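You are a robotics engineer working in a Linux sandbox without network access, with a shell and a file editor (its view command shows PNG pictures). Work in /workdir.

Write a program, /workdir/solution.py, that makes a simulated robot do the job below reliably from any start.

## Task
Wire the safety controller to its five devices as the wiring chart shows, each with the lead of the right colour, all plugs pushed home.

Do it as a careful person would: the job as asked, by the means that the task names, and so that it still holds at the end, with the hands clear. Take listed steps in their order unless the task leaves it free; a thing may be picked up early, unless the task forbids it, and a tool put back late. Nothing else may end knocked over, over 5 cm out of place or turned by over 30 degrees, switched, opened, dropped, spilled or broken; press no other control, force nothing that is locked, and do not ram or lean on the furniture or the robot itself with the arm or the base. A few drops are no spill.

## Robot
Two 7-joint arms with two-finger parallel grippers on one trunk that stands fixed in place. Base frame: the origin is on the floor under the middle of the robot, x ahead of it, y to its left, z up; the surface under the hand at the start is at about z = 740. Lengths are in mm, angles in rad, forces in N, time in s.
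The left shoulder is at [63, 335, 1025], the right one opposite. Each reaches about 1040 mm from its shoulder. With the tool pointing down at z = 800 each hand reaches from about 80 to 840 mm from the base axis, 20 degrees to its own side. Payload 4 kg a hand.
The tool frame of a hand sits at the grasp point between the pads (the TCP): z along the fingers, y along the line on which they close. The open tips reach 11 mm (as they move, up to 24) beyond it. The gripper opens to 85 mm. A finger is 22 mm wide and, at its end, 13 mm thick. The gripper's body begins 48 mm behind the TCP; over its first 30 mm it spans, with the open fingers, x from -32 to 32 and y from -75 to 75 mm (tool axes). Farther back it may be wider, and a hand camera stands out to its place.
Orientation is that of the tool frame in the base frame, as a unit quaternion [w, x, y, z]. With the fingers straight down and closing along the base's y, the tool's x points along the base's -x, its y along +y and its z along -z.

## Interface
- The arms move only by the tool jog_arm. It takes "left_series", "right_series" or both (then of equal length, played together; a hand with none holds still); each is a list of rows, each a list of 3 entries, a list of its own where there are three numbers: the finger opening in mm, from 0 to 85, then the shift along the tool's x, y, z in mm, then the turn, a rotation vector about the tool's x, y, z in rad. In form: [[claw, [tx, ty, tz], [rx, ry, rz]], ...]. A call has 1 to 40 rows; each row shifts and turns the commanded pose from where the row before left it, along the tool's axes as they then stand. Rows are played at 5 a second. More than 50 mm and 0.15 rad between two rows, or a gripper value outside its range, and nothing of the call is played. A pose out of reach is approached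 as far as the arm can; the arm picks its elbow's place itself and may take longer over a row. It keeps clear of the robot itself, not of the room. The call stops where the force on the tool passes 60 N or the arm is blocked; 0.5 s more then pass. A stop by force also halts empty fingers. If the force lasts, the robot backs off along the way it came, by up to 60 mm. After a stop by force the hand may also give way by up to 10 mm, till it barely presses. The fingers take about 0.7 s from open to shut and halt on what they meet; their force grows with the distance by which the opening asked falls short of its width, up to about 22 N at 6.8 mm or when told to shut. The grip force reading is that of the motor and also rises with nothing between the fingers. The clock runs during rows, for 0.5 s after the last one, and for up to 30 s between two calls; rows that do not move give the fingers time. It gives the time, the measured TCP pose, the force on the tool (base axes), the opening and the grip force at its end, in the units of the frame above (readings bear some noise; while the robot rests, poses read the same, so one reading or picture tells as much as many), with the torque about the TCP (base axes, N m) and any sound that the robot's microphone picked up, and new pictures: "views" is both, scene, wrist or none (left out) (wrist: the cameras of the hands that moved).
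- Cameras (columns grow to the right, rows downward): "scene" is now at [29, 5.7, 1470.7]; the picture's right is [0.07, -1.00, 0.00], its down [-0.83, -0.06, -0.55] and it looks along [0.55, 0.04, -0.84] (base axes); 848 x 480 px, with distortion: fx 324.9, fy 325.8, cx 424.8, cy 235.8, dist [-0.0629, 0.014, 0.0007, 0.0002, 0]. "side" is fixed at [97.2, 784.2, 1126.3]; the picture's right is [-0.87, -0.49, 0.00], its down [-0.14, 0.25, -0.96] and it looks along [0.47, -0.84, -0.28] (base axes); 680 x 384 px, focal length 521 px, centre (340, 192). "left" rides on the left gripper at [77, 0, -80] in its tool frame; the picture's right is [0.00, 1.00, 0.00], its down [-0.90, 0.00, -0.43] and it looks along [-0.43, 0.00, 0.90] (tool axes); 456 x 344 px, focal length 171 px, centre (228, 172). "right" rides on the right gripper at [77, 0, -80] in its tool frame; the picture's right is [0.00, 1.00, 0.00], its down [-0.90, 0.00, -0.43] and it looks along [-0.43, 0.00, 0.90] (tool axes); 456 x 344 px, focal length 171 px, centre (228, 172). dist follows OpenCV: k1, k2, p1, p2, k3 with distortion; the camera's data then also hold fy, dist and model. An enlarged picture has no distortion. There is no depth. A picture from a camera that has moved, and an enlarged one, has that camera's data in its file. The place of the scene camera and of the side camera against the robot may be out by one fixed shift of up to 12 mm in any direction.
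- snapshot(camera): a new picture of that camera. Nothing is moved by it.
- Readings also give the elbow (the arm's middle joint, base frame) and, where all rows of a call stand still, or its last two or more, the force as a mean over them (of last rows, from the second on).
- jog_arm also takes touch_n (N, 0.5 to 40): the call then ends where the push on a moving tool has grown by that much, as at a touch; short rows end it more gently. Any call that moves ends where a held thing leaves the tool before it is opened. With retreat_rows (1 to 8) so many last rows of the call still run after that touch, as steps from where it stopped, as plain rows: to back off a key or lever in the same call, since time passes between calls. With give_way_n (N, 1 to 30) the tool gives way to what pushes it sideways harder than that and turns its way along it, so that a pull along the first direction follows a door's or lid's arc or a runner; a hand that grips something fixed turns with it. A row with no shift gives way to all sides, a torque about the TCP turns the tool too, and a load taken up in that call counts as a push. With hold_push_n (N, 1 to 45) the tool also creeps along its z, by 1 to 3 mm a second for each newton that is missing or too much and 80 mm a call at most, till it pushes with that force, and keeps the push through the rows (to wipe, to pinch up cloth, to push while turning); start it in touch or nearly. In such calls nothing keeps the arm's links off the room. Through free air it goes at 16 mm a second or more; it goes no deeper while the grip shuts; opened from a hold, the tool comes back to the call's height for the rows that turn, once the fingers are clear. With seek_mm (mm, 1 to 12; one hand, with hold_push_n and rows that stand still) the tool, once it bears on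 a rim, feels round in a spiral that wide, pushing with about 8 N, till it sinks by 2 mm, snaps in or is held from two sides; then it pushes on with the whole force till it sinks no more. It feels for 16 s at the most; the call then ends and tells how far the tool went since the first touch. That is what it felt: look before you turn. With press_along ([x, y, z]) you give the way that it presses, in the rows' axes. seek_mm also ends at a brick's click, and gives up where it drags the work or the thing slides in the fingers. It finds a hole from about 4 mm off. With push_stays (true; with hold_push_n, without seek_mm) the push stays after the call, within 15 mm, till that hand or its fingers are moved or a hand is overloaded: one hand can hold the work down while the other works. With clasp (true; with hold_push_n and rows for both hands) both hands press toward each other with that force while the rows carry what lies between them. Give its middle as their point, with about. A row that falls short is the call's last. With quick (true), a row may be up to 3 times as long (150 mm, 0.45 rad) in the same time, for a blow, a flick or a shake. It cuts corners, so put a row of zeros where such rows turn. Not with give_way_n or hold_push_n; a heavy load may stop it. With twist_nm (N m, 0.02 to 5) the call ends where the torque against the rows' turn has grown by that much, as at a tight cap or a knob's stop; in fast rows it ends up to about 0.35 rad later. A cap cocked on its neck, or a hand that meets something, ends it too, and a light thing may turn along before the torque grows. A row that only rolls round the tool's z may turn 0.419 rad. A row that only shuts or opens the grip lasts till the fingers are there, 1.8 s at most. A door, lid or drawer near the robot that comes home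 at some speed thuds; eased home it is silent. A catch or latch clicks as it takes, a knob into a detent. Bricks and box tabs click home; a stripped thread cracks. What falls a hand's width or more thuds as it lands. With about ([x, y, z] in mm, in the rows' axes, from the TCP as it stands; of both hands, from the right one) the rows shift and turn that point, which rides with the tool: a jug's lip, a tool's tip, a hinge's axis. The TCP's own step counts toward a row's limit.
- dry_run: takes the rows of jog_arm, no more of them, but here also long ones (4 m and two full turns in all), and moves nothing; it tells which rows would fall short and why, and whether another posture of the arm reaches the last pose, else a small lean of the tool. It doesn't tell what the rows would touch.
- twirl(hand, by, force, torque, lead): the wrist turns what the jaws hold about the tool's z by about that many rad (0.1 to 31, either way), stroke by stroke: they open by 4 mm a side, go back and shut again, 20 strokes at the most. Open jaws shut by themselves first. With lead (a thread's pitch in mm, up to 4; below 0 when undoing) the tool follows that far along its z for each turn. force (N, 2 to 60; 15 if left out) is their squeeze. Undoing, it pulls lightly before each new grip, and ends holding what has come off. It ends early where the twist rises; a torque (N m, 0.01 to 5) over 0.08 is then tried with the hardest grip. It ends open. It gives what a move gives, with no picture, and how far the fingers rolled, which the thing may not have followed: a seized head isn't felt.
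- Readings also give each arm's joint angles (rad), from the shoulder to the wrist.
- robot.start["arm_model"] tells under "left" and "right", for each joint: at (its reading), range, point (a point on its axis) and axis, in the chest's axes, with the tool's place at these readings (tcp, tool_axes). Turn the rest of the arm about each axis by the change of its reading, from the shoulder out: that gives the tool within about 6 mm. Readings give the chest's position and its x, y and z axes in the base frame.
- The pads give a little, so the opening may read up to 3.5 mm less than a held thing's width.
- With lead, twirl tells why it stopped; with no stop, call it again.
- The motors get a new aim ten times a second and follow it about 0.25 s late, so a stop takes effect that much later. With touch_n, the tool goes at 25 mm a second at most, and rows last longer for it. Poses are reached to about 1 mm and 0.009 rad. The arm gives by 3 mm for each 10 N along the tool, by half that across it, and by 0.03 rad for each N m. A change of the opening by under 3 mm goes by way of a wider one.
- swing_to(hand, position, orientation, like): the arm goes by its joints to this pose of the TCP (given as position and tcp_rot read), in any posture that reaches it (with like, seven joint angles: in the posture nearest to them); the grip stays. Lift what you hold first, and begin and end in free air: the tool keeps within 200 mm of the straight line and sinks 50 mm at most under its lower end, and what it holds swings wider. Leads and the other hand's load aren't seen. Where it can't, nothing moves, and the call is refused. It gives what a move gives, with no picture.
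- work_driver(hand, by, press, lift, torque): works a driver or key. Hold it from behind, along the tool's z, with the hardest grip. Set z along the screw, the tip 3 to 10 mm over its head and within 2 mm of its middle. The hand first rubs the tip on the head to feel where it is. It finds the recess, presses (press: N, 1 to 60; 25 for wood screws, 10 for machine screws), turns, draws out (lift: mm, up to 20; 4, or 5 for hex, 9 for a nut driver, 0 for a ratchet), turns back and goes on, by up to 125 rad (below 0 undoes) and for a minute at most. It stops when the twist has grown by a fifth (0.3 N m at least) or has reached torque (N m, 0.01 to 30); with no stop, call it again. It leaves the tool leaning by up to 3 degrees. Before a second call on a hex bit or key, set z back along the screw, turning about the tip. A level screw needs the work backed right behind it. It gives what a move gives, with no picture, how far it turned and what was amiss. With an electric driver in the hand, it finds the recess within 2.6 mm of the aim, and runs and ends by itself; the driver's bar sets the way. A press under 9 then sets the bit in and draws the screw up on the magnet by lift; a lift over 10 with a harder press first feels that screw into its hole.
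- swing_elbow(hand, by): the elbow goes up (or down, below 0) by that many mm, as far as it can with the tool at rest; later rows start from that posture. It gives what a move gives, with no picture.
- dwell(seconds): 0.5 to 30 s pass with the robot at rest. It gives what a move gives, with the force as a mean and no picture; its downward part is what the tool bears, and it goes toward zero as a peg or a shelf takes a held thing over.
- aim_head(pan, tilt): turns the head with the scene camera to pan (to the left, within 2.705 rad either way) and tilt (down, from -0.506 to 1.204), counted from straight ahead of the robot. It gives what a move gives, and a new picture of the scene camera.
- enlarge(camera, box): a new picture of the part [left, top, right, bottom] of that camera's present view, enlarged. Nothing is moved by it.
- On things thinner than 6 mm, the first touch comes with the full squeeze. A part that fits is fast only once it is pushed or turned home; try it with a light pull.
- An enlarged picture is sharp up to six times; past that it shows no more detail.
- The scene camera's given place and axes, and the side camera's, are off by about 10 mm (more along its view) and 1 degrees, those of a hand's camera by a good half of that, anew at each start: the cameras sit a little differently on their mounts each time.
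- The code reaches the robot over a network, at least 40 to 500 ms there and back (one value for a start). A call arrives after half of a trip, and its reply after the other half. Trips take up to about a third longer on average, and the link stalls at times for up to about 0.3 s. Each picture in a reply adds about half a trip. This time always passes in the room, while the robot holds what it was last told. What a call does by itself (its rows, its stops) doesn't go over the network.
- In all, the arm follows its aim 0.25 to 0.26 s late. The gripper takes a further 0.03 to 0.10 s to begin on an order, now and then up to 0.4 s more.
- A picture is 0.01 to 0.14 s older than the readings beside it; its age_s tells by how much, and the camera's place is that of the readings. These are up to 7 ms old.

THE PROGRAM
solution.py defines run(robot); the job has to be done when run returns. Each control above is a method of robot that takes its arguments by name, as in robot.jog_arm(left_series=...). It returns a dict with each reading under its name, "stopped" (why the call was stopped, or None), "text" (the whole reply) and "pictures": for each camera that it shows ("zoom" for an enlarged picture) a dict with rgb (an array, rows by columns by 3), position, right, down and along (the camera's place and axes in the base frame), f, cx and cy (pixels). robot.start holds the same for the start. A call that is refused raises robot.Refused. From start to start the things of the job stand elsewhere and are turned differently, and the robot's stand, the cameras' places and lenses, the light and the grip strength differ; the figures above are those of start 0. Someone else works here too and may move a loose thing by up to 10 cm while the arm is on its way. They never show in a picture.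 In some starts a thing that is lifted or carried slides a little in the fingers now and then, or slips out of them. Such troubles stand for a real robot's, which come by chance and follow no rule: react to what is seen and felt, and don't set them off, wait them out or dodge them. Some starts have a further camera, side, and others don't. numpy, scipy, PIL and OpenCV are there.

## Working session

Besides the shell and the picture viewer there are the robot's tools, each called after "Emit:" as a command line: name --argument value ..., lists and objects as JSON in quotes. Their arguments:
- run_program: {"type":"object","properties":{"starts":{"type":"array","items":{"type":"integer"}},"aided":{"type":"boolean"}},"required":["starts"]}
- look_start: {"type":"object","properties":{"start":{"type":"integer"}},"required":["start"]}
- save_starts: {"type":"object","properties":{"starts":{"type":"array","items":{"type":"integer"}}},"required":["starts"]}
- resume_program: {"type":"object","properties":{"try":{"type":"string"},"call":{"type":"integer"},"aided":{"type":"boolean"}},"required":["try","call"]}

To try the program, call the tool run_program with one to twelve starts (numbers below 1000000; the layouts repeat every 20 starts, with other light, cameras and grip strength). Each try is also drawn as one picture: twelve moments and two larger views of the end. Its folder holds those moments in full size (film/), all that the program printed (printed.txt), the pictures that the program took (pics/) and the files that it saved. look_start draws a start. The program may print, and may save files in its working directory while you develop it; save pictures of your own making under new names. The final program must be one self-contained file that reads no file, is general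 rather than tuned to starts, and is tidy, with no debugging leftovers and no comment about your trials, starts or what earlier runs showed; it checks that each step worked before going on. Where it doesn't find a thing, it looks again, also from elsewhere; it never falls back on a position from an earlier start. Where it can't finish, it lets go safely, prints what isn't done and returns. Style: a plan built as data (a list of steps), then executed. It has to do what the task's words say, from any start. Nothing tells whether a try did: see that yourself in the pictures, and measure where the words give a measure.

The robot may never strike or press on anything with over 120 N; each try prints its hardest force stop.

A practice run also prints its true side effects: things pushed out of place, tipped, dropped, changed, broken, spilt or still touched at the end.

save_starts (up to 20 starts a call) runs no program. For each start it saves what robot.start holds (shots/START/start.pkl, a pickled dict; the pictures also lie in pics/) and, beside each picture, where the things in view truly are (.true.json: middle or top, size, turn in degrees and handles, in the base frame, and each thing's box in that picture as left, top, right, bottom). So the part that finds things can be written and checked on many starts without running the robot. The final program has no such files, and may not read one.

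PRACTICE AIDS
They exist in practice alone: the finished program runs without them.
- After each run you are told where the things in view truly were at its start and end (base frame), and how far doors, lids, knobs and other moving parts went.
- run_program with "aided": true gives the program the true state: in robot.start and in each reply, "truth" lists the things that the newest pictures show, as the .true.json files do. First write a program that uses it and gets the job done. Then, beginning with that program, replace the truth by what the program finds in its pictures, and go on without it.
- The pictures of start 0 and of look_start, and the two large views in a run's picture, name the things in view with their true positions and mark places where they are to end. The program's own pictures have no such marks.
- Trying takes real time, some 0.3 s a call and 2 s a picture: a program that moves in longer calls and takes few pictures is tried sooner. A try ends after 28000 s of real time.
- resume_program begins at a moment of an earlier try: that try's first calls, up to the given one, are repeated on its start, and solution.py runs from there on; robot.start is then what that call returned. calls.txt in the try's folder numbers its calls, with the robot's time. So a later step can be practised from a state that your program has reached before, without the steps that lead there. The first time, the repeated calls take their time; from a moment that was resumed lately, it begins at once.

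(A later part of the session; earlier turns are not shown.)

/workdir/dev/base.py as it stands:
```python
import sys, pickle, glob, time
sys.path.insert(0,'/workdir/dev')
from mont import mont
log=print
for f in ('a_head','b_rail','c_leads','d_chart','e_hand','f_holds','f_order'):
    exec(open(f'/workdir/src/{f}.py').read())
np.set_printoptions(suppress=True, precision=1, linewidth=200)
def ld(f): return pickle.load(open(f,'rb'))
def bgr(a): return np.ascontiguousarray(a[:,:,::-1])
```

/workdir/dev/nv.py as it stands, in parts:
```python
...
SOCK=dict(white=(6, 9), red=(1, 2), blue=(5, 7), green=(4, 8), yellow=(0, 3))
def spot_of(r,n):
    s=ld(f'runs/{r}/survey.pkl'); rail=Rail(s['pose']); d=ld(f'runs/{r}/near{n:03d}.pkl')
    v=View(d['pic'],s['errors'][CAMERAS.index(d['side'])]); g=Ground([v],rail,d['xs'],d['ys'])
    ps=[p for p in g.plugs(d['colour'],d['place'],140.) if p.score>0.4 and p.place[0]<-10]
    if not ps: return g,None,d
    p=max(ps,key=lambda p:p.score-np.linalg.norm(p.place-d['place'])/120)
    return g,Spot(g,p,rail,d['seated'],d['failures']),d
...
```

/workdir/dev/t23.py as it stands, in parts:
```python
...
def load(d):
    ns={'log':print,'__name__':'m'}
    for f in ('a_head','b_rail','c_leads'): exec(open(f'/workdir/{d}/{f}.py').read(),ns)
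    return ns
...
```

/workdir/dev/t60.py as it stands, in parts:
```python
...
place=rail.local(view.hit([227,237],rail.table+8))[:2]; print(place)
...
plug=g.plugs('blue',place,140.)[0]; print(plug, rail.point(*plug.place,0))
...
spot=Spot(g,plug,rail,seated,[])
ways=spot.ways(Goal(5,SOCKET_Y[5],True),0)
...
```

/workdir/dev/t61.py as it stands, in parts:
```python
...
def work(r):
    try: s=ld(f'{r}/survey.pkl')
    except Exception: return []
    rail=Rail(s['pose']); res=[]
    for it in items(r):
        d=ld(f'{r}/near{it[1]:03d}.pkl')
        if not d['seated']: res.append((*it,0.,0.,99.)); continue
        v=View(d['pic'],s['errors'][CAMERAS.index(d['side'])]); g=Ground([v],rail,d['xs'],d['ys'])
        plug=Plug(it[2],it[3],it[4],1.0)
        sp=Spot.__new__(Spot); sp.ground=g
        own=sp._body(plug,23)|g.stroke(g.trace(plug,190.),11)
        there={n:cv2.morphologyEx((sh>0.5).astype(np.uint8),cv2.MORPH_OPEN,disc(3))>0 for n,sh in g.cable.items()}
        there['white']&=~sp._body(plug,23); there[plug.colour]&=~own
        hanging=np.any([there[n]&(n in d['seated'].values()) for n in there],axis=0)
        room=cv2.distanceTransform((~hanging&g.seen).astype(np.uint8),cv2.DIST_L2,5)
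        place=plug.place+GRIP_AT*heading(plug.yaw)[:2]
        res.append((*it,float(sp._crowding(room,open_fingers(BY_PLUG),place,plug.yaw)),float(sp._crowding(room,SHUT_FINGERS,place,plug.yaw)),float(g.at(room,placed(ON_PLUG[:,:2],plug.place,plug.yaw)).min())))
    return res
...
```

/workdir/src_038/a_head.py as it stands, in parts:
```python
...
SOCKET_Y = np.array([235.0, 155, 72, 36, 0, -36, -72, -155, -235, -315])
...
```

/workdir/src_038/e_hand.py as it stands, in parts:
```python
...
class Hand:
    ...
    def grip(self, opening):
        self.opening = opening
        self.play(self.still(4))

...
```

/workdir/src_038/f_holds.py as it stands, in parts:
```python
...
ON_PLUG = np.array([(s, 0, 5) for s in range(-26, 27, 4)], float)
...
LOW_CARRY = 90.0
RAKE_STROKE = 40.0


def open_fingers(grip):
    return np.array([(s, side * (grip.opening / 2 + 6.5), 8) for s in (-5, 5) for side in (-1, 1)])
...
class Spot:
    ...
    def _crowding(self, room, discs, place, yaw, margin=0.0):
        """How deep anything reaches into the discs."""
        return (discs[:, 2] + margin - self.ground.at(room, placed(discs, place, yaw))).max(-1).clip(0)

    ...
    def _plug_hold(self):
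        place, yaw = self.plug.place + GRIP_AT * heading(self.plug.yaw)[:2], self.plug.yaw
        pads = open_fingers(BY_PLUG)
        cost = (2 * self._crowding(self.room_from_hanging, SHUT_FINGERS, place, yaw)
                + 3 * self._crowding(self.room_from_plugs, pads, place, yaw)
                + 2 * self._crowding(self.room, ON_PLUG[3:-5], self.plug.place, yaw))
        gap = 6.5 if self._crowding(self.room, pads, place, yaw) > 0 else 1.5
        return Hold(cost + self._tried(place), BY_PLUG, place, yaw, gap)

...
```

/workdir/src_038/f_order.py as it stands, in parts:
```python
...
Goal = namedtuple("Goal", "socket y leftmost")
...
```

```bash
cd /workdir && sed -i 's/float(sp._crowding(room,open_fingers(BY_PLUG),place,plug.yaw))/float(sp._crowding(room,open_fingers(BY_PLUG),place,plug.yaw,10.0))-10/; s/res.append((\*it,0.,0.,99.))/res.append((*it,-10.,0.,99.))/' dev/t61.py && python dev/t61.py && cat > dev/t62.py <<'E'
import pickle, numpy as np, collections
R=pickle.load(open('dev/padstats.pkl','rb'))
R=[r for r in R if r[6]<10]
print('cheap plug holds only: n / wider / missed grip')
xs=((-90,0),(-110,-90),(-130,-110),(-400,-130))
print(' '*14,*[f'{str(x):>16s}' for x in xs])
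for lo,hi in ((-11,-9.9),(-9.9,-6),(-6,-3),(-3,0),(0,2),(2,4),(4,99)):
    row=[]
    for a,b in xs:
        S=[r for r in R if lo<r[10]<=hi and a<r[3][0]<=b]
        row.append(f"{len(S)}/{sum(s[8] for s in S)}/{sum(s[9].startswith(('a finger','the fingers')) for s in S)}")
    print(f'{lo:6.1f}..{hi:5.1f}',*[f'{x:>16s}' for x in row])
for r in R:
    if r[10]>-3 and r[3][0]<=-110: print(r[0][5:],r[1],r[2],r[3],r[4],r[5],r[6],r[7],'W' if r[8] else '',r[9],*np.round(r[10:],1))
E
python dev/t62.py
```

```text
92
1071
cheap plug holds only: n / wider / missed grip
                       (-90, 0)      (-110, -90)     (-130, -110)     (-400, -130)
 -11.0.. -9.9          168/1/0          168/2/2          265/0/0          286/4/3
  -9.9.. -6.0            6/0/0           10/1/0            4/0/0            5/0/0
  -6.0.. -3.0            8/0/0            5/0/0            2/0/0            1/0/1
  -3.0..  0.0           15/0/0            8/0/0            2/0/0            4/2/0
   0.0..  2.0            5/1/0            9/0/0            1/0/0            0/0/0
   2.0..  4.0            1/0/0            3/0/0            2/0/0            7/4/3
   4.0.. 99.0            5/0/0           11/0/0            6/0/0            9/3/2
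021_start60 43 white [-238.  -41.] 1.2 Carry 0.1 6.5   3.2 0.0 22.8
021_start61 20 yellow [-129. -119.] -0.84 Carry 0.0 6.5   6.6 0.0 17.7
021_start67 26 white [-111. -240.] -0.76 Carry 0.0 6.5   0.4 0.0 25.8
021_start72 19 yellow [-168.  -75.] -1.5 Carry 3.1 6.5   8.0 0.3 7.6
021_start75 26 yellow [-114. -137.] -0.78 Carry 8.7 6.5   8.0 3.4 4.5
021_start76 17 yellow [-118.  -26.] -0.04 Carry 0.0 6.5   8.0 0.0 14.4
024_start81 18 yellow [-126. -121.] -0.84 Carry 0.0 6.5   6.0 0.0 19.9
024_start85 18 yellow [-162.  -87.] -1.75 Carry 6.6 6.5 W the lead caught on something 3.9 0.3 5.6
024_start95 15 blue [-152.  107.] 0.57 Carry 1.3 1.5 W  -0.1 0.0 1.5
027_start106 34 white [-148. -431.] -1.33 Carry 0.0 6.5 W a finger landed on something 7.7 0.0 16.2
027_start106 36 white [-154. -429.] -1.36 Carry 6.3 6.5 W the plug did not snap in 7.0 0.0 14.8
027_start106 50 white [-185. -398.] -1.82 Carry 6.8 6.5 W a finger landed on something 7.1 0.0 17.1
027_start111 21 yellow [-110.  -23.] -0.48 Carry 1.1 6.5   3.8 0.0 6.0
027_start112 19 yellow [-170.  -75.] -1.54 Carry 5.6 6.5   8.0 1.5 5.1
028_start121 18 yellow [-125. -118.] -0.82 Carry 0.0 6.5   8.0 0.0 15.6
028_start125 18 yellow [-158.  -98.] -1.76 Carry 3.1 6.5  something is in the way at the socket 2.4 0.4 5.0
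028_start125 20 yellow [-143. -108.] -1.27 Carry 3.9 1.5   -0.5 0.0 4.5
029_start139 18 yellow [-123.  -19.] -1.22 Carry 1.7 1.5   -0.4 0.0 0.0
030_start151 21 yellow [-110.  -23.] -0.49 Carry 1.1 6.5   4.4 0.0 5.8
030_start152 20 yellow [-159.  -79.] -1.53 Carry 4.1 6.5   8.0 0.8 5.9
030_start155 15 blue [-151.  108.] 0.55 Carry 1.5 1.5 W  -0.8 0.0 3.0
030_start156 17 yellow [-141.  -26.] -0.01 Carry 0.0 6.5   3.5 0.0 16.9
030_start175 15 blue [-150.  107.] 0.55 Carry 3.1 6.5 W the fingers closed to 0.0 mm 4.0 0.5 0.0
036_start212 19 yellow [-179.  -85.] -1.39 Carry 7.6 6.5   8.0 2.8 4.8
036_start215 15 blue [-152.  108.] 0.56 Carry 2.0 6.5 W a finger landed on something 3.4 0.2 0.0
036_start235 15 blue [-151.  108.] 0.56 Carry 2.6 6.5 W a finger landed on something 3.0 0.2 0.0
036_start306 45 white [-113. -218.] -1.77 Carry 3.2 6.5   2.9 0.0 3.8
037_start166 29 green [-166. -301.] -0.33 Carry 0.0 6.5   7.9 0.0 18.9
037_start286 27 white [-178. -179.] 0.27 Carry 3.4 6.5   8.0 0.7 2.9
037_start286 29 white [-146. -107.] 0.88 Carry 0.6 1.5   -2.8 0.0 8.0
037_start366 11 white [-125. -413.] -1.1 Carry 0.0 1.5   -2.2 0.0 18.7
```

```bash
cd /workdir && cat > solution.py <<'E'
def run(robot):
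    s = robot.start
    print({k: s[k] for k in ("clock", "left_position", "left_ft_force", "left_width", "left_elbow", "stopped")})
    robot.snapshot(camera="left")
    robot.snapshot(camera="scene")
E
```

```text
(no output)
```

Emit:
resume_program --try "039_start415" --call 221

```text
start 415: the program ran to its end; ended at 615 s after 2 calls; force stops 0; side effects: yellow lead is still touched; picture: runs/040_start415/film.png
truly, at the start (base frame, mm): red lead middle [438.0, 325.0, 743.0]; red plug middle [562.0, 365.0, 748.0], turned -85.0 degrees; red plug middle [567.0, 305.0, 748.0], turned -85.0 degrees; yellow lead middle [401.0, 68.0, 744.0]; yellow plug middle [535.0, 72.0, 748.0], turned -97.0 degrees; yellow plug middle [515.0, 19.0, 748.0], turned -99.0 degrees; green lead middle [323.0, -153.0, 742.0]; green plug middle [453.0, -149.0, 748.0], turned -102.0 degrees; green plug middle [440.0, -208.0, 748.0], turned -102.0 degrees; blue lead middle [408.0, 84.0, 744.0]; blue plug middle [490.0, 185.0, 748.0], turned -56.0 degrees; blue plug middle [526.0, 137.0, 748.0], turned -52.0 degrees; white lead middle [362.0, -25.0, 743.0]; white plug middle [492.0, -23.0, 748.0], turned -103.0 degrees; white plug middle [479.0, -81.0, 748.0], turned -103.0 degrees
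truly, at the end (base frame, mm): red lead middle [438.0, 325.0, 743.0]; red plug middle [562.0, 365.0, 748.0], turned -85.0 degrees; red plug middle [567.0, 305.0, 748.0], turned -85.0 degrees; yellow lead middle [513.0, 211.0, 770.0]; yellow plug middle [627.0, 315.0, 790.0], turned -90.0 degrees; yellow plug middle [627.0, 117.0, 789.0], turned -92.0 degrees; green lead middle [518.0, -37.0, 766.0]; green plug middle [627.0, 80.0, 790.0], turned -90.0 degrees; green plug middle [627.0, -155.0, 791.0], turned -90.0 degrees; blue lead middle [478.0, 3.0, 755.0]; blue plug middle [490.0, 185.0, 753.0], turned -12.0 degrees; blue plug middle [627.0, -75.0, 791.0], turned -90.0 degrees; white lead middle [513.0, -87.0, 754.0]; white plug middle [621.0, 7.0, 790.0], turned -88.0 degrees; white plug middle [621.0, -222.0, 748.0], turned -135.0 degrees; wiring chart middle [806.0, 40.0, 913.0], turned -90.0 degrees
{'clock': 614.8, 'left_position': [482.2, 180.2, 772.8], 'left_ft_force': [1.6, -1.7, 2.7], 'left_width': 40.4, 'left_elbow': [379.2, 356.0, 1299.4], 'stopped': None}
```

```bash
cd /workdir && ls runs/040_start415/pics | tail -5; python - <<'E'
import cv2,glob
f=sorted(glob.glob('runs/040_start415/pics/*_left.png'))[-1]
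cv2.imwrite('v/a.png',cv2.resize(cv2.imread(f)[60:260,100:356],None,fx=3,fy=3,interpolation=cv2.INTER_CUBIC))
p='src/f_holds.py'; s=open(p).read()
s=s.replace("""RAKE_STROKE = 40.0
""","""RAKE_STROKE = 40.0
# From here outwards the cables that hang from the sockets rest on what lies beneath them.
RESTING_X = -130.0
""")
s=s.replace("""        gap = 6.5 if self._crowding(self.room, pads, place, yaw) > 0 else 1.5
""","""        if place[0] < RESTING_X and self._crowding(self.room_from_hanging, ON_PLUG, self.plug.place, yaw) > 1:
            # A finger would pinch the cable that rests on the plug.
            cost += 2 * self._crowding(self.room_from_hanging, pads, place, yaw, 3.5)
        gap = 6.5 if self._crowding(self.room, pads, place, yaw) > 0 else 1.5
""")
open(p,'w').write(s)
E
./build.sh final; python dev/t60.py; cat > dev/t64.py <<'E'
exec(open('/workdir/dev/nv.py').read().split("if __name__")[0])
R=ld('dev/padstats.pkl')
old=open('src_038/f_holds.py').read(); new=open('src/f_holds.py').read()
for r in R:
    if r[3][0]<-122 and r[12]<5 and r[10]>-4.5:
        row=[]
        for src in (old,new):
            exec(src); g,spot,d=spot_of(r[0][5:],r[1])
            ks=[k for k in SOCK[d['colour']] if k not in d['seated']]
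            w=spot.ways(Goal(ks[0],SOCKET_Y[ks[0]],True),0)
            w=w[0] if w else None
            row.append(w and f"{'SC'[w.carries]} {w.cost:.1f} open{w.hold.grip.opening:.0f} {(w.end.place-w.hold.place).round()}")
        print(r[0][5:],r[1],r[2],r[3],'W' if r[8] else '',r[9],'|',*row,sep='  ')
E
python dev/t64.py
```

```text
260_left.json
260_left.png
261_scene.json
261_scene.png
[642.4  79.5 789.2  -0. ]
[-153.4  106.8]
Plug(colour='blue', place=array([-151.3,  106.9]), yaw=np.float64(0.5535987755982945), score=np.float64(0.8223836466499018)) [491.2 186.5 789.2]
5.3 left False Grip(pitch=0.05, opening=16.0, entry=11.0, lift=8.0, widths=(1.5, 7.5)) [-193.1   75. ] 0.93 0.5 1.3 [-90. -70.]
5.3 right False Grip(pitch=0.05, opening=16.0, entry=11.0, lift=8.0, widths=(1.5, 7.5)) [-193.1   75. ] 0.93 0.5 1.3 [-90. -70.]
5.7 right False Grip(pitch=0.05, opening=16.0, entry=11.0, lift=8.0, widths=(1.5, 7.5)) [-193.1   75. ] -2.21 0.5 1.3 [-90. -70.]
5.8 left False Grip(pitch=0.05, opening=16.0, entry=11.0, lift=8.0, widths=(1.5, 7.5)) [-198.7   66.8] 1.02 0.5 1.6 [-90. -70.]
6.1 right False Grip(pitch=0.05, opening=16.0, entry=11.0, lift=8.0, widths=(1.5, 7.5)) [-198.7   66.8] -2.12 0.5 1.6 [-90. -70.]
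6.1 left False Grip(pitch=0.05, opening=16.0, entry=11.0, lift=8.0, widths=(1.5, 7.5)) [-203.5   58. ] 1.1 0.5 1.9 [-80. -80.]
6.3 left False Grip(pitch=0.05, opening=16.0, entry=11.0, lift=8.0, widths=(1.5, 7.5)) [-207.9   49. ] 1.13 0.5 2.2 [-80. -80.]
6.4 right False Grip(pitch=0.05, opening=16.0, entry=11.0, lift=8.0, widths=(1.5, 7.5)) [-203.5   58. ] -2.04 0.5 1.9 [-80. -80.]
021_start60  49  white  [-196.  -83.]      |  C 3.6 open26 [0. 0.]  C 3.6 open26 [0. 0.]
021_start60  88  white  [-130. -133.]    the fingers closed to 0.1 mm  |  C 10.4 open26 [-90. 120.]  C 26.6 open26 [-90. 120.]Traceback (most recent call last):
  File "/workdir/dev/t64.py", line 10, in <module>
    w=spot.ways(Goal(ks[0],SOCKET_Y[ks[0]],True),0)
      ^^^^^^^^^
AttributeError: 'NoneType' object has no attribute 'ways'
```

View /workdir/v/a.png

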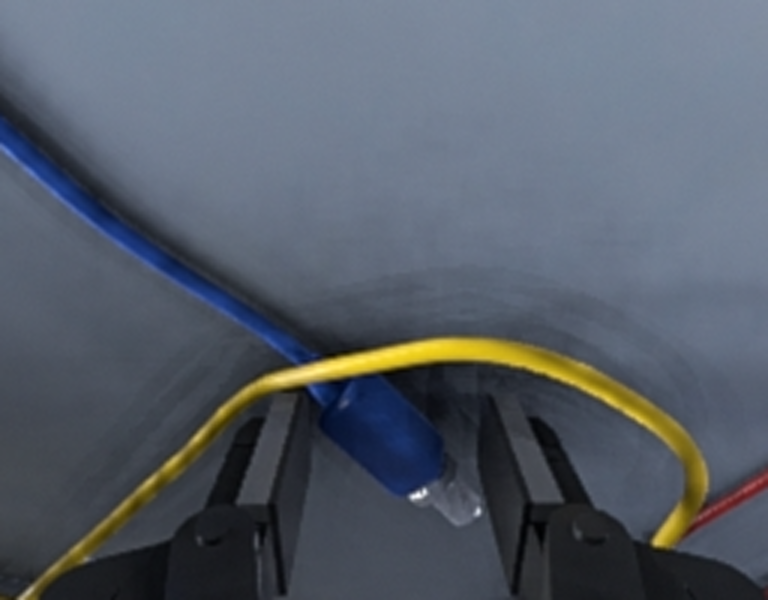

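```bash
cd /workdir && sed -i 's/w=spot.ways(Goal(ks\[0\],SOCKET_Y\[ks\[0\]\],True),0)/w=spot and spot.ways(Goal(ks[0],SOCKET_Y[ks[0]],True),0)/' dev/t64.py && python dev/t64.py; awk 'length>120' solution.py; python dev/unused.py; diff solution_038.py solution.py
```

```text
021_start60  49  white  [-196.  -83.]      |  C 3.6 open26 [0. 0.]  C 3.6 open26 [0. 0.]
021_start60  88  white  [-130. -133.]    the fingers closed to 0.1 mm  |  C 10.4 open26 [-90. 120.]  C 26.6 open26 [-90. 120.]
021_start60  100  white  [-130. -131.]    the fingers closed to 0.0 mm  |  None  None
021_start60  112  white  [-133. -133.]    the fingers closed to 0.0 mm  |  None  None
024_start95  15  blue  [-152.  107.]  W    |  C 1.5 open26 [10. 20.]  S 5.4 open16 [-90. -80.]
028_start125  18  yellow  [-158.  -98.]    something is in the way at the socket  |  C 2.8 open26 [  0. -10.]  C 2.8 open26 [  0. -10.]
028_start125  20  yellow  [-143. -108.]      |  C 3.9 open26 [20. 10.]  C 3.9 open26 [20. 10.]
028_start135  27  yellow  [-132. -134.]    the fingers closed to 4.2 mm  |  S 19.8 open16 [-30.  50.]  S 19.8 open16 [-30.  50.]
029_start139  18  yellow  [-123.  -19.]      |  C 1.7 open26 [ 0. 20.]  C 1.7 open26 [ 0. 20.]
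030_start155  15  blue  [-151.  108.]  W    |  C 1.5 open26 [20. 10.]  S 5.5 open16 [-70. -90.]
030_start175  15  blue  [-150.  107.]  W  the fingers closed to 0.0 mm  |  C 3.1 open26 [20. 20.]  S 5.3 open16 [-90. -70.]
036_start212  19  yellow  [-179.  -85.]      |  C 7.6 open26 [  0. -20.]  C 7.6 open26 [  0. -20.]
036_start215  15  blue  [-152.  108.]  W  a finger landed on something  |  C 2.0 open26 [20. 20.]  S 5.3 open16 [-90. -70.]
036_start235  15  blue  [-151.  108.]  W  a finger landed on something  |  C 2.6 open26 [20. 20.]  S 5.3 open16 [-90. -70.]
037_start286  27  white  [-178. -179.]      |  C 3.4 open26 [-10. -20.]  S 3.7 open16 [-30. -30.]
unused: ['_', '__init__', 'run']
undefined: set()
731a732,733
> # From here outwards the cables that hang from the sockets rest on what lies beneath them.
> RESTING_X = -130.0
796a799,801
>         if place[0] < RESTING_X and self._crowding(self.room_from_hanging, ON_PLUG, self.plug.place, yaw) > 1:
>             # A finger would pinch the cable that rests on the plug.
>             cost += 2 * self._crowding(self.room_from_hanging, pads, place, yaw, 3.5)
```

```bash
cd /workdir && cp -r src src_041 && cp solution.py solution_041.py && python -m py_compile solution.py && md5sum solution.py
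```

```text
97ebac7232008729f3d86b1161f3d3cd  solution.py
```

Emit:
run_program --starts '[435,455,475,420,421,422,423,424,425,426,427,428]'

```text
start 435: the program ran to its end; ended at 835 s after 320 calls; force stops 0; side effects: none; picture: runs/041_start435/film.png
truly, at the start (base frame, mm): red lead middle [438.0, 325.0, 743.0]; red plug middle [562.0, 365.0, 748.0], turned -85.0 degrees; red plug middle [567.0, 305.0, 748.0], turned -85.0 degrees; yellow lead middle [401.0, 68.0, 744.0]; yellow plug middle [535.0, 72.0, 748.0], turned -97.0 degrees; yellow plug middle [515.0, 19.0, 748.0], turned -99.0 degrees; green lead middle [323.0, -153.0, 742.0]; green plug middle [453.0, -149.0, 748.0], turned -102.0 degrees; green plug middle [440.0, -208.0, 748.0], turned -102.0 degrees; blue lead middle [408.0, 84.0, 744.0]; blue plug middle [490.0, 185.0, 748.0], turned -56.0 degrees; blue plug middle [526.0, 137.0, 748.0], turned -52.0 degrees; white lead middle [362.0, -25.0, 743.0]; white plug middle [492.0, -23.0, 748.0], turned -103.0 degrees; white plug middle [479.0, -81.0, 748.0], turned -103.0 degrees; wiring chart middle [806.0, 40.0, 913.0], turned -90.0 degrees
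truly, at the end (base frame, mm): red lead middle [504.0, 191.0, 767.0]; red plug middle [627.0, 235.0, 791.0], turned -90.0 degrees; red plug middle [627.0, 152.0, 791.0], turned -90.0 degrees; yellow lead middle [512.0, 216.0, 765.0]; yellow plug middle [627.0, 315.0, 790.0], turned -90.0 degrees; yellow plug middle [627.0, 116.0, 791.0], turned -90.0 degrees; green lead middle [518.0, -37.0, 766.0]; green plug middle [627.0, 80.0, 791.0], turned -89.0 degrees; green plug middle [627.0, -155.0, 791.0], turned -91.0 degrees; blue lead middle [505.0, -18.0, 767.0]; blue plug middle [627.0, 44.0, 791.0], turned -89.0 degrees; blue plug middle [627.0, -75.0, 790.0], turned -90.0 degrees; white lead middle [519.0, -112.0, 767.0]; white plug middle [627.0, 8.0, 791.0], turned -90.0 degrees; white plug middle [627.0, -235.0, 791.0], turned -90.0 degrees
All five leads are wired and their plugs are home.

start 455: the program ran to its end; ended at 845 s after 307 calls; force stops 0; side effects: none; picture: runs/041_start455/film.png
truly, at the start (base frame, mm): red lead middle [438.0, 325.0, 743.0]; red plug middle [562.0, 365.0, 748.0], turned -85.0 degrees; red plug middle [567.0, 305.0, 748.0], turned -85.0 degrees; yellow lead middle [401.0, 68.0, 744.0]; yellow plug middle [535.0, 72.0, 748.0], turned -97.0 degrees; yellow plug middle [515.0, 19.0, 748.0], turned -99.0 degrees; green lead middle [323.0, -153.0, 742.0]; green plug middle [453.0, -149.0, 748.0], turned -102.0 degrees; green plug middle [440.0, -208.0, 748.0], turned -102.0 degrees; blue lead middle [408.0, 84.0, 744.0]; blue plug middle [490.0, 185.0, 748.0], turned -56.0 degrees; blue plug middle [526.0, 137.0, 748.0], turned -52.0 degrees; white lead middle [362.0, -25.0, 743.0]; white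 plug middle [492.0, -23.0, 748.0], turned -103.0 degrees; white plug middle [479.0, -81.0, 748.0], turned -103.0 degrees
truly, at the end (base frame, mm): red lead middle [504.0, 192.0, 767.0]; red plug middle [627.0, 235.0, 791.0], turned -90.0 degrees; red plug middle [627.0, 152.0, 791.0], turned -91.0 degrees; yellow lead middle [512.0, 215.0, 766.0]; yellow plug middle [627.0, 315.0, 790.0], turned -90.0 degrees; yellow plug middle [627.0, 116.0, 791.0], turned -90.0 degrees; green lead middle [516.0, -35.0, 770.0]; green plug middle [627.0, 80.0, 790.0], turned -90.0 degrees; green plug middle [627.0, -155.0, 791.0], turned -91.0 degrees; blue lead middle [506.0, -17.0, 765.0]; blue plug middle [627.0, 44.0, 791.0], turned -90.0 degrees; blue plug middle [627.0, -75.0, 790.0], turned -90.0 degrees; white lead middle [518.0, -112.0, 770.0]; white plug middle [627.0, 8.0, 791.0], turned -90.0 degrees; white plug middle [627.0, -235.0, 791.0], turned -90.0 degrees
All five leads are wired and their plugs are home.

start 475: the program ran to its end; ended at 888 s after 320 calls; force stops 0; side effects: none; picture: runs/041_start475/film.png
truly, at the start (base frame, mm): red lead middle [438.0, 325.0, 743.0]; red plug middle [562.0, 365.0, 748.0], turned -85.0 degrees; red plug middle [567.0, 305.0, 748.0], turned -85.0 degrees; yellow lead middle [401.0, 68.0, 744.0]; yellow plug middle [535.0, 72.0, 748.0], turned -97.0 degrees; yellow plug middle [515.0, 19.0, 748.0], turned -99.0 degrees; green lead middle [323.0, -153.0, 742.0]; green plug middle [453.0, -149.0, 748.0], turned -102.0 degrees; green plug middle [440.0, -208.0, 748.0], turned -102.0 degrees; blue lead middle [408.0, 84.0, 744.0]; blue plug middle [490.0, 185.0, 748.0], turned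 -56.0 degrees; blue plug middle [526.0, 137.0, 748.0], turned -52.0 degrees; white lead middle [362.0, -25.0, 743.0]; white plug middle [492.0, -23.0, 748.0], turned -103.0 degrees; white plug middle [479.0, -81.0, 748.0], turned -103.0 degrees
truly, at the end (base frame, mm): red lead middle [504.0, 191.0, 766.0]; red plug middle [627.0, 235.0, 790.0], turned -90.0 degrees; red plug middle [627.0, 152.0, 791.0], turned -90.0 degrees; yellow lead middle [512.0, 215.0, 765.0]; yellow plug middle [627.0, 315.0, 790.0], turned -90.0 degrees; yellow plug middle [627.0, 116.0, 790.0], turned -90.0 degrees; green lead middle [518.0, -37.0, 766.0]; green plug middle [627.0, 80.0, 790.0], turned -89.0 degrees; green plug middle [627.0, -155.0, 790.0], turned -90.0 degrees; blue lead middle [505.0, -17.0, 767.0]; blue plug middle [627.0, 44.0, 791.0], turned -90.0 degrees; blue plug middle [627.0, -75.0, 790.0], turned -90.0 degrees; white lead middle [519.0, -112.0, 766.0]; white plug middle [627.0, 8.0, 790.0], turned -90.0 degrees; white plug middle [627.0, -235.0, 791.0], turned -90.0 degrees
All five leads are wired and their plugs are home.

start 420: the program ran to its end; ended at 843 s after 302 calls; force stops 0; side effects: none; picture: runs/041_start420/film.png
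truly, at the start (base frame, mm): red lead middle [451.0, 256.0, 743.0]; red plug middle [540.0, 349.0, 748.0], turned -57.0 degrees; red plug middle [574.0, 299.0, 748.0], turned -55.0 degrees; yellow lead middle [420.0, 104.0, 743.0]; yellow plug middle [544.0, 140.0, 748.0], turned -87.0 degrees; yellow plug middle [547.0, 80.0, 748.0], turned -87.0 degrees; green lead middle [405.0, -91.0, 744.0]; green plug middle [525.0, -140.0, 748.0], turned -125.0 degrees; green plug middle [491.0, -189.0, 748.0], turned -124.0 degrees; blue lead middle [408.0, 240.0, 745.0]; blue plug middle [539.0, 241.0, 748.0], turned -98.0 degrees; blue plug middle [523.0, 184.0, 748.0], turned -101.0 degrees; white lead middle [357.0, -65.0, 745.0]; white plug middle [465.0, 21.0, 748.0], turned -64.0 degrees; white plug middle [477.0, -43.0, 748.0], turned -65.0 degrees; wiring chart middle [806.0, 90.0, 913.0], turned -90.0 degrees
truly, at the end (base frame, mm): red lead middle [504.0, 247.0, 765.0]; red plug middle [627.0, 285.0, 790.0], turned -90.0 degrees; red plug middle [627.0, 202.0, 790.0], turned -90.0 degrees; yellow lead middle [511.0, 266.0, 770.0]; yellow plug middle [627.0, 365.0, 791.0], turned -89.0 degrees; yellow plug middle [627.0, 166.0, 790.0], turned -90.0 degrees; green lead middle [516.0, 12.0, 772.0]; green plug middle [627.0, 130.0, 790.0], turned -90.0 degrees; green plug middle [627.0, -105.0, 791.0], turned -90.0 degrees; blue lead middle [505.0, 33.0, 766.0]; blue plug middle [627.0, 94.0, 790.0], turned -89.0 degrees; blue plug middle [627.0, -25.0, 790.0], turned -90.0 degrees; white lead middle [521.0, -54.0, 770.0]; white plug middle [627.0, 58.0, 791.0], turned -144.0 degrees; white plug middle [627.0, -185.0, 790.0], turned -141.0 degrees
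All five leads are wired and their plugs are home.

start 421: the program ran to its end; ended at 806 s after 272 calls; force stops 0; side effects: none; picture: runs/041_start421/film.png
truly, at the start (base frame, mm): red lead middle [341.0, 176.0, 744.0]; red plug middle [455.0, 244.0, 748.0], turned -68.0 degrees; red plug middle [469.0, 182.0, 748.0], turned -75.0 degrees; yellow lead middle [372.0, 18.0, 743.0]; yellow plug middle [504.0, 14.0, 748.0], turned -103.0 degrees; yellow plug middle [483.0, -42.0, 748.0], turned -106.0 degrees; green lead middle [345.0, -271.0, 743.0]; green plug middle [459.0, -209.0, 748.0], turned -75.0 degrees; green plug middle [474.0, -266.0, 748.0], turned -75.0 degrees; blue lead middle [331.0, 104.0, 745.0]; blue plug middle [473.0, 122.0, 748.0], turned -89.0 degrees; blue plug middle [437.0, 79.0, 748.0], turned -80.0 degrees; white lead middle [355.0, -132.0, 743.0]; white plug middle [479.0, -91.0, 748.0], turned -85.0 degrees; white plug middle [484.0, -151.0, 748.0], turned -85.0 degrees; wiring chart middle [756.0, -10.0, 913.0], turned -90.0 degrees
truly, at the end (base frame, mm): red lead middle [472.0, 119.0, 768.0]; red plug middle [577.0, 185.0, 790.0], turned -90.0 degrees; red plug middle [577.0, 102.0, 790.0], turned -90.0 degrees; yellow lead middle [488.0, 129.0, 774.0]; yellow plug middle [577.0, 265.0, 790.0], turned -90.0 degrees; yellow plug middle [577.0, 66.0, 791.0], turned -126.0 degrees; green lead middle [468.0, -86.0, 766.0]; green plug middle [577.0, 30.0, 791.0], turned -90.0 degrees; green plug middle [577.0, -205.0, 790.0], turned -90.0 degrees; blue lead middle [475.0, -18.0, 767.0]; blue plug middle [577.0, -6.0, 789.0], turned -89.0 degrees; blue plug middle [577.0, -124.0, 790.0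], turned -91.0 degrees; white lead middle [469.0, -162.0, 767.0]; white plug middle [577.0, -42.0, 791.0], turned -90.0 degrees; white plug middle [577.0, -285.0, 791.0], turned -90.0 degrees
All five leads are wired and their plugs are home.

start 422: the program ran to its end; ended at 882 s after 284 calls; force stops 0; side effects: none; picture: runs/041_start422/film.png
truly, at the start (base frame, mm): red lead middle [421.0, 196.0, 743.0]; red plug middle [550.0, 189.0, 748.0], turned -107.0 degrees; red plug middle [533.0, 131.0, 748.0], turned -107.0 degrees; yellow lead middle [442.0, -91.0, 743.0]; yellow plug middle [557.0, -32.0, 748.0], turned -76.0 degrees; yellow plug middle [572.0, -90.0, 748.0], turned -76.0 degrees; green lead middle [464.0, -404.0, 743.0]; green plug middle [555.0, -312.0, 748.0], turned -58.0 degrees; green plug middle [587.0, -363.0, 748.0], turned -58.0 degrees; blue lead middle [456.0, 2.0, 743.0]; blue plug middle [563.0, 75.0, 748.0], turned -69.0 degrees; blue plug middle [585.0, 19.0, 748.0], turned -69.0 degrees; white lead middle [499.0, -177.0, 743.0]; white plug middle [621.0, -131.0, 748.0], turned -83.0 degrees; white plug middle [628.0, -191.0, 748.0], turned -83.0 degrees
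truly, at the end (base frame, mm): red lead middle [554.0, 97.0, 766.0]; red plug middle [677.0, 135.0, 791.0], turned -90.0 degrees; red plug middle [677.0, 52.0, 790.0], turned -90.0 degrees; yellow lead middle [561.0, 116.0, 770.0]; yellow plug middle [677.0, 215.0, 791.0], turned -90.0 degrees; yellow plug middle [677.0, 16.0, 791.0], turned -90.0 degrees; green lead middle [567.0, -136.0, 770.0]; green plug middle [677.0, -20.0, 791.0], turned -90.0 degrees; green plug middle [677.0, -255.0, 791.0], turned -90.0 degrees; blue lead middle [555.0, -115.0, 766.0]; blue plug middle [677.0, -56.0, 791.0], turned -90.0 degrees; blue plug middle [677.0, -175.0, 791.0], turned -90.0 degrees; white lead middle [568.0, -211.0, 770.0]; white plug middle [677.0, -92.0, 791.0], turned -90.0 degrees; white plug middle [677.0, -335.0, 791.0], turned -90.0 degrees
All five leads are wired and their plugs are home.

start 423: the program ran to its end; ended at 866 s after 296 calls; force stops 0; side effects: none; picture: runs/041_start423/film.png
truly, at the start (base frame, mm): red lead middle [502.0, 347.0, 743.0]; red plug middle [629.0, 372.0, 748.0], turned -93.0 degrees; red plug middle [627.0, 312.0, 748.0], turned -93.0 degrees; yellow lead middle [486.0, 86.0, 743.0]; yellow plug middle [614.0, 81.0, 748.0], turned -107.0 degrees; yellow plug middle [600.0, 22.0, 748.0], turned -110.0 degrees; green lead middle [366.0, -97.0, 741.0]; green plug middle [496.0, -91.0, 748.0], turned -101.0 degrees; green plug middle [484.0, -150.0, 748.0], turned -101.0 degrees; blue lead middle [505.0, 169.0, 743.0]; blue plug middle [631.0, 206.0, 748.0], turned -85.0 degrees; blue plug middle [631.0, 146.0, 748.0], turned -87.0 degrees; white lead middle [503.0, -109.0, 744.0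]; white plug middle [631.0, -108.0, 748.0], turned -99.0 degrees; white plug middle [621.0, -168.0, 748.0], turned -99.0 degrees
truly, at the end (base frame, mm): red lead middle [554.0, 197.0, 766.0]; red plug middle [677.0, 235.0, 791.0], turned -90.0 degrees; red plug middle [677.0, 152.0, 790.0], turned -90.0 degrees; yellow lead middle [561.0, 216.0, 770.0]; yellow plug middle [677.0, 315.0, 791.0], turned -90.0 degrees; yellow plug middle [677.0, 116.0, 791.0], turned -90.0 degrees; green lead middle [566.0, -36.0, 770.0]; green plug middle [677.0, 80.0, 791.0], turned -90.0 degrees; green plug middle [677.0, -155.0, 791.0], turned -90.0 degrees; blue lead middle [556.0, -17.0, 765.0]; blue plug middle [677.0, 44.0, 791.0], turned -90.0 degrees; blue plug middle [677.0, -75.0, 790.0], turned -90.0 degrees; white lead middle [568.0, -109.0, 769.0]; white plug middle [677.0, 8.0, 791.0], turned -90.0 degrees; white plug middle [677.0, -235.0, 791.0], turned -90.0 degrees
All five leads are wired and their plugs are home.

start 424: the program ran to its end; ended at 705 s after 271 calls; force stops 0; side effects: none; picture: runs/041_start424/film.png
truly, at the start (base frame, mm): red lead middle [493.0, 304.0, 743.0]; red plug middle [610.0, 361.0, 748.0], turned -78.0 degrees; red plug middle [623.0, 302.0, 748.0], turned -78.0 degrees; yellow lead middle [466.0, -10.0, 743.0]; yellow plug middle [558.0, 80.0, 748.0], turned -59.0 degrees; yellow plug middle [589.0, 29.0, 748.0], turned -59.0 degrees; green lead middle [446.0, -224.0, 744.0]; green plug middle [571.0, -193.0, 748.0], turned -90.0 degrees; green plug middle [573.0, -252.0, 748.0], turned -89.0 degrees; blue lead middle [435.0, 149.0, 743.0]; blue plug middle [558.0, 190.0, 748.0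], turned -85.0 degrees; blue plug middle [563.0, 130.0, 748.0], turned -85.0 degrees; white lead middle [490.0, -158.0, 744.0]; white plug middle [591.0, -76.0, 748.0], turned -64.0 degrees; white plug middle [617.0, -131.0, 748.0], turned -64.0 degrees
truly, at the end (base frame, mm): red lead middle [554.0, 196.0, 765.0]; red plug middle [677.0, 235.0, 790.0], turned -90.0 degrees; red plug middle [677.0, 152.0, 790.0], turned -90.0 degrees; yellow lead middle [561.0, 214.0, 770.0]; yellow plug middle [677.0, 315.0, 790.0], turned -90.0 degrees; yellow plug middle [677.0, 116.0, 791.0], turned -90.0 degrees; green lead middle [567.0, -40.0, 769.0]; green plug middle [677.0, 80.0, 791.0], turned -90.0 degrees; green plug middle [677.0, -155.0, 791.0], turned -90.0 degrees; blue lead middle [556.0, -16.0, 764.0]; blue plug middle [677.0, 44.0, 791.0], turned -90.0 degrees; blue plug middle [677.0, -75.0, 790.0], turned -90.0 degrees; white lead middle [580.0, -98.0, 770.0]; white plug middle [677.0, 8.0, 790.0], turned -90.0 degrees; white plug middle [677.0, -235.0, 790.0], turned -90.0 degrees
All five leads are wired and their plugs are home.

start 425: the program ran to its end; ended at 898 s after 307 calls; force stops 0; side effects: none; picture: runs/041_start425/film.png
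truly, at the start (base frame, mm): red lead middle [400.0, 156.0, 743.0]; red plug middle [529.0, 177.0, 748.0], turned -94.0 degrees; red plug middle [524.0, 117.0, 748.0], turned -94.0 degrees; yellow lead middle [371.0, -85.0, 744.0]; yellow plug middle [502.0, -88.0, 748.0], turned -106.0 degrees; yellow plug middle [485.0, -147.0, 748.0], turned -101.0 degrees; green lead middle [269.0, -308.0, 742.0]; green plug middle [398.0, -292.0, 748.0], turned -96.0 degrees; green plug middle [391.0, -352.0, 748.0], turned -96.0 degrees; blue lead middle [330.0, -54.0, 743.0]; blue plug middle [421.0, 20.0, 748.0], turned -79.0 degrees; blue plug middle [472.0, -39.0, 748.0], turned -70.0 degrees; white lead middle [411.0, -229.0, 743.0]; white plug middle [537.0, -197.0, 748.0], turned -89.0 degrees; white plug middle [538.0, -257.0, 748.0], turned -89.0 degrees; wiring chart middle [756.0, -110.0, 913.0], turned -90.0 degrees
truly, at the end (base frame, mm): red lead middle [454.0, 43.0, 765.0]; red plug middle [577.0, 85.0, 790.0], turned -90.0 degrees; red plug middle [577.0, 2.0, 790.0], turned -90.0 degrees; yellow lead middle [463.0, 53.0, 769.0]; yellow plug middle [577.0, 165.0, 790.0], turned -90.0 degrees; yellow plug middle [577.0, -34.0, 791.0], turned -90.0 degrees; green lead middle [468.0, -186.0, 767.0]; green plug middle [577.0, -70.0, 791.0], turned -90.0 degrees; green plug middle [577.0, -305.0, 791.0], turned -90.0 degrees; blue lead middle [483.0, -109.0, 772.0]; blue plug middle [577.0, -106.0, 790.0], turned -90.0 degrees; blue plug middle [577.0, -225.0, 790.0], turned -91.0 degrees; white lead middle [469.0, -262.0, 767.0]; white plug middle [577.0, -142.0, 790.0], turned -90.0 degrees; white plug middle [577.0, -385.0, 790.0], turned -90.0 degrees
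Setback with the yellow lead: the lead caught on something.
All five leads are wired and their plugs are home.

start 426: the program ran to its end; ended at 959 s after 382 calls; force stops 0; side effects: none; picture: runs/041_start426/film.png
truly, at the start (base frame, mm): red lead middle [489.0, 92.0, 744.0]; red plug middle [586.0, 174.0, 748.0], turned -70.0 degrees; red plug middle [617.0, 122.0, 748.0], turned -60.0 degrees; yellow lead middle [518.0, -95.0, 743.0]; yellow plug middle [643.0, -60.0, 748.0], turned -88.0 degrees; yellow plug middle [645.0, -120.0, 748.0], turned -88.0 degrees; green lead middle [361.0, -305.0, 740.0]; green plug middle [486.0, -291.0, 748.0], turned -98.0 degrees; green plug middle [485.0, -350.0, 748.0], turned -97.0 degrees; blue lead middle [459.0, 51.0, 743.0]; blue plug middle [589.0, 50.0, 748.0], turned -102.0 degrees; blue plug middle [575.0, -7.0, 748.0], turned -104.0 degrees; white lead middle [397.0, -225.0, 743.0]; white plug middle [519.0, -174.0, 748.0], turned -80.0 degrees; white plug middle [523.0, -233.0, 748.0], turned -84.0 degrees
truly, at the end (base frame, mm): red lead middle [569.0, 12.0, 767.0]; red plug middle [677.0, 85.0, 790.0], turned -89.0 degrees; red plug middle [676.0, 3.0, 790.0], turned -91.0 degrees; yellow lead middle [566.0, 56.0, 765.0]; yellow plug middle [677.0, 165.0, 790.0], turned -90.0 degrees; yellow plug middle [677.0, -34.0, 791.0], turned -90.0 degrees; green lead middle [572.0, -202.0, 770.0]; green plug middle [677.0, -70.0, 790.0], turned -90.0 degrees; green plug middle [677.0, -305.0, 791.0], turned -90.0 degrees; blue lead middle [570.0, -123.0, 768.0]; blue plug middle [677.0, -106.0, 790.0], turned -90.0 degrees; blue plug middle [677.0, -225.0, 790.0],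 turned -90.0 degrees; white lead middle [571.0, -251.0, 765.0]; white plug middle [677.0, -142.0, 790.0], turned -89.0 degrees; white plug middle [677.0, -385.0, 790.0], turned -90.0 degrees
Setback with the yellow lead: the lead caught on something.
Setback with the yellow lead: the lead caught on something.
All five leads are wired and their plugs are home.

start 427: the program ran to its end; ended at 695 s after 253 calls; force stops 0; side effects: none; picture: runs/041_start427/film.png
truly, at the start (base frame, mm): red lead middle [334.0, 223.0, 743.0]; red plug middle [453.0, 277.0, 748.0], turned -79.0 degrees; red plug middle [464.0, 218.0, 748.0], turned -79.0 degrees; yellow lead middle [374.0, -50.0, 743.0]; yellow plug middle [491.0, 6.0, 748.0], turned -77.0 degrees; yellow plug middle [504.0, -52.0, 748.0], turned -78.0 degrees; green lead middle [286.0, -265.0, 743.0]; green plug middle [405.0, -207.0, 748.0], turned -78.0 degrees; green plug middle [414.0, -271.0, 748.0], turned -73.0 degrees; blue lead middle [390.0, 55.0, 743.0]; blue plug middle [507.0, 110.0, 748.0], turned -78.0 degrees; blue plug middle [520.0, 52.0, 748.0], turned -78.0 degrees; white lead middle [414.0, -257.0, 743.0]; white plug middle [507.0, -167.0, 748.0], turned -59.0 degrees; white plug middle [538.0, -219.0, 748.0], turned -60.0 degrees; wiring chart middle [756.0, 17.0, 913.0], turned -91.0 degrees
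truly, at the end (base frame, mm): red lead middle [454.0, 148.0, 766.0]; red plug middle [577.0, 185.0, 791.0], turned -90.0 degrees; red plug middle [577.0, 102.0, 790.0], turned -90.0 degrees; yellow lead middle [461.0, 167.0, 770.0]; yellow plug middle [577.0, 265.0, 791.0], turned -90.0 degrees; yellow plug middle [577.0, 66.0, 791.0], turned -91.0 degrees; green lead middle [466.0, -87.0, 769.0]; green plug middle [577.0, 30.0, 790.0], turned -90.0 degrees; green plug middle [577.0, -205.0, 790.0], turned -90.0 degrees; blue lead middle [456.0, -67.0, 764.0]; blue plug middle [577.0, -6.0, 790.0], turned -90.0 degrees; blue plug middle [577.0, -125.0, 790.0], turned -90.0 degrees; white lead middle [469.0, -162.0, 767.0]; white plug middle [577.0, -42.0, 791.0], turned -90.0 degrees; white plug middle [577.0, -285.0, 791.0], turned -90.0 degrees
All five leads are wired and their plugs are home.

start 428: the program ran to its end; ended at 855 s after 316 calls; force stops 0; side effects: none; picture: runs/041_start428/film.png
truly, at the start (base frame, mm): red lead middle [450.0, 191.0, 743.0]; red plug middle [580.0, 186.0, 748.0], turned -105.0 degrees; red plug middle [564.0, 128.0, 748.0], turned -105.0 degrees; yellow lead middle [508.0, -152.0, 743.0]; yellow plug middle [626.0, -98.0, 748.0], turned -79.0 degrees; yellow plug middle [637.0, -157.0, 748.0], turned -79.0 degrees; green lead middle [526.0, -366.0, 743.0]; green plug middle [652.0, -336.0, 748.0], turned -90.0 degrees; green plug middle [652.0, -396.0, 748.0], turned -90.0 degrees; blue lead middle [447.0, -17.0, 743.0]; blue plug middle [569.0, 28.0, 748.0], turned -83.0 degrees; blue plug middle [576.0, -31.0, 748.0], turned -83.0 degrees; white lead middle [477.0, -256.0, 743.0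]; white plug middle [598.0, -209.0, 748.0], turned -83.0 degrees; white plug middle [605.0, -269.0, 748.0], turned -83.0 degrees
truly, at the end (base frame, mm): red lead middle [554.0, 47.0, 766.0]; red plug middle [677.0, 85.0, 791.0], turned -90.0 degrees; red plug middle [677.0, 2.0, 790.0], turned -90.0 degrees; yellow lead middle [561.0, 64.0, 770.0]; yellow plug middle [677.0, 165.0, 791.0], turned -90.0 degrees; yellow plug middle [677.0, -34.0, 791.0], turned -90.0 degrees; green lead middle [567.0, -187.0, 769.0]; green plug middle [677.0, -70.0, 790.0], turned -90.0 degrees; green plug middle [677.0, -305.0, 791.0], turned -89.0 degrees; blue lead middle [560.0, -167.0, 759.0]; blue plug middle [676.0, -106.0, 790.0], turned -90.0 degrees; blue plug middle [677.0, -225.0, 790.0], turned -90.0 degrees; white lead middle [569.0, -262.0, 769.0]; white plug middle [677.0, -142.0, 791.0], turned -90.0 degrees; white plug middle [677.0, -385.0, 791.0], turned -90.0 degrees
All five leads are wired and their plugs are home.
```

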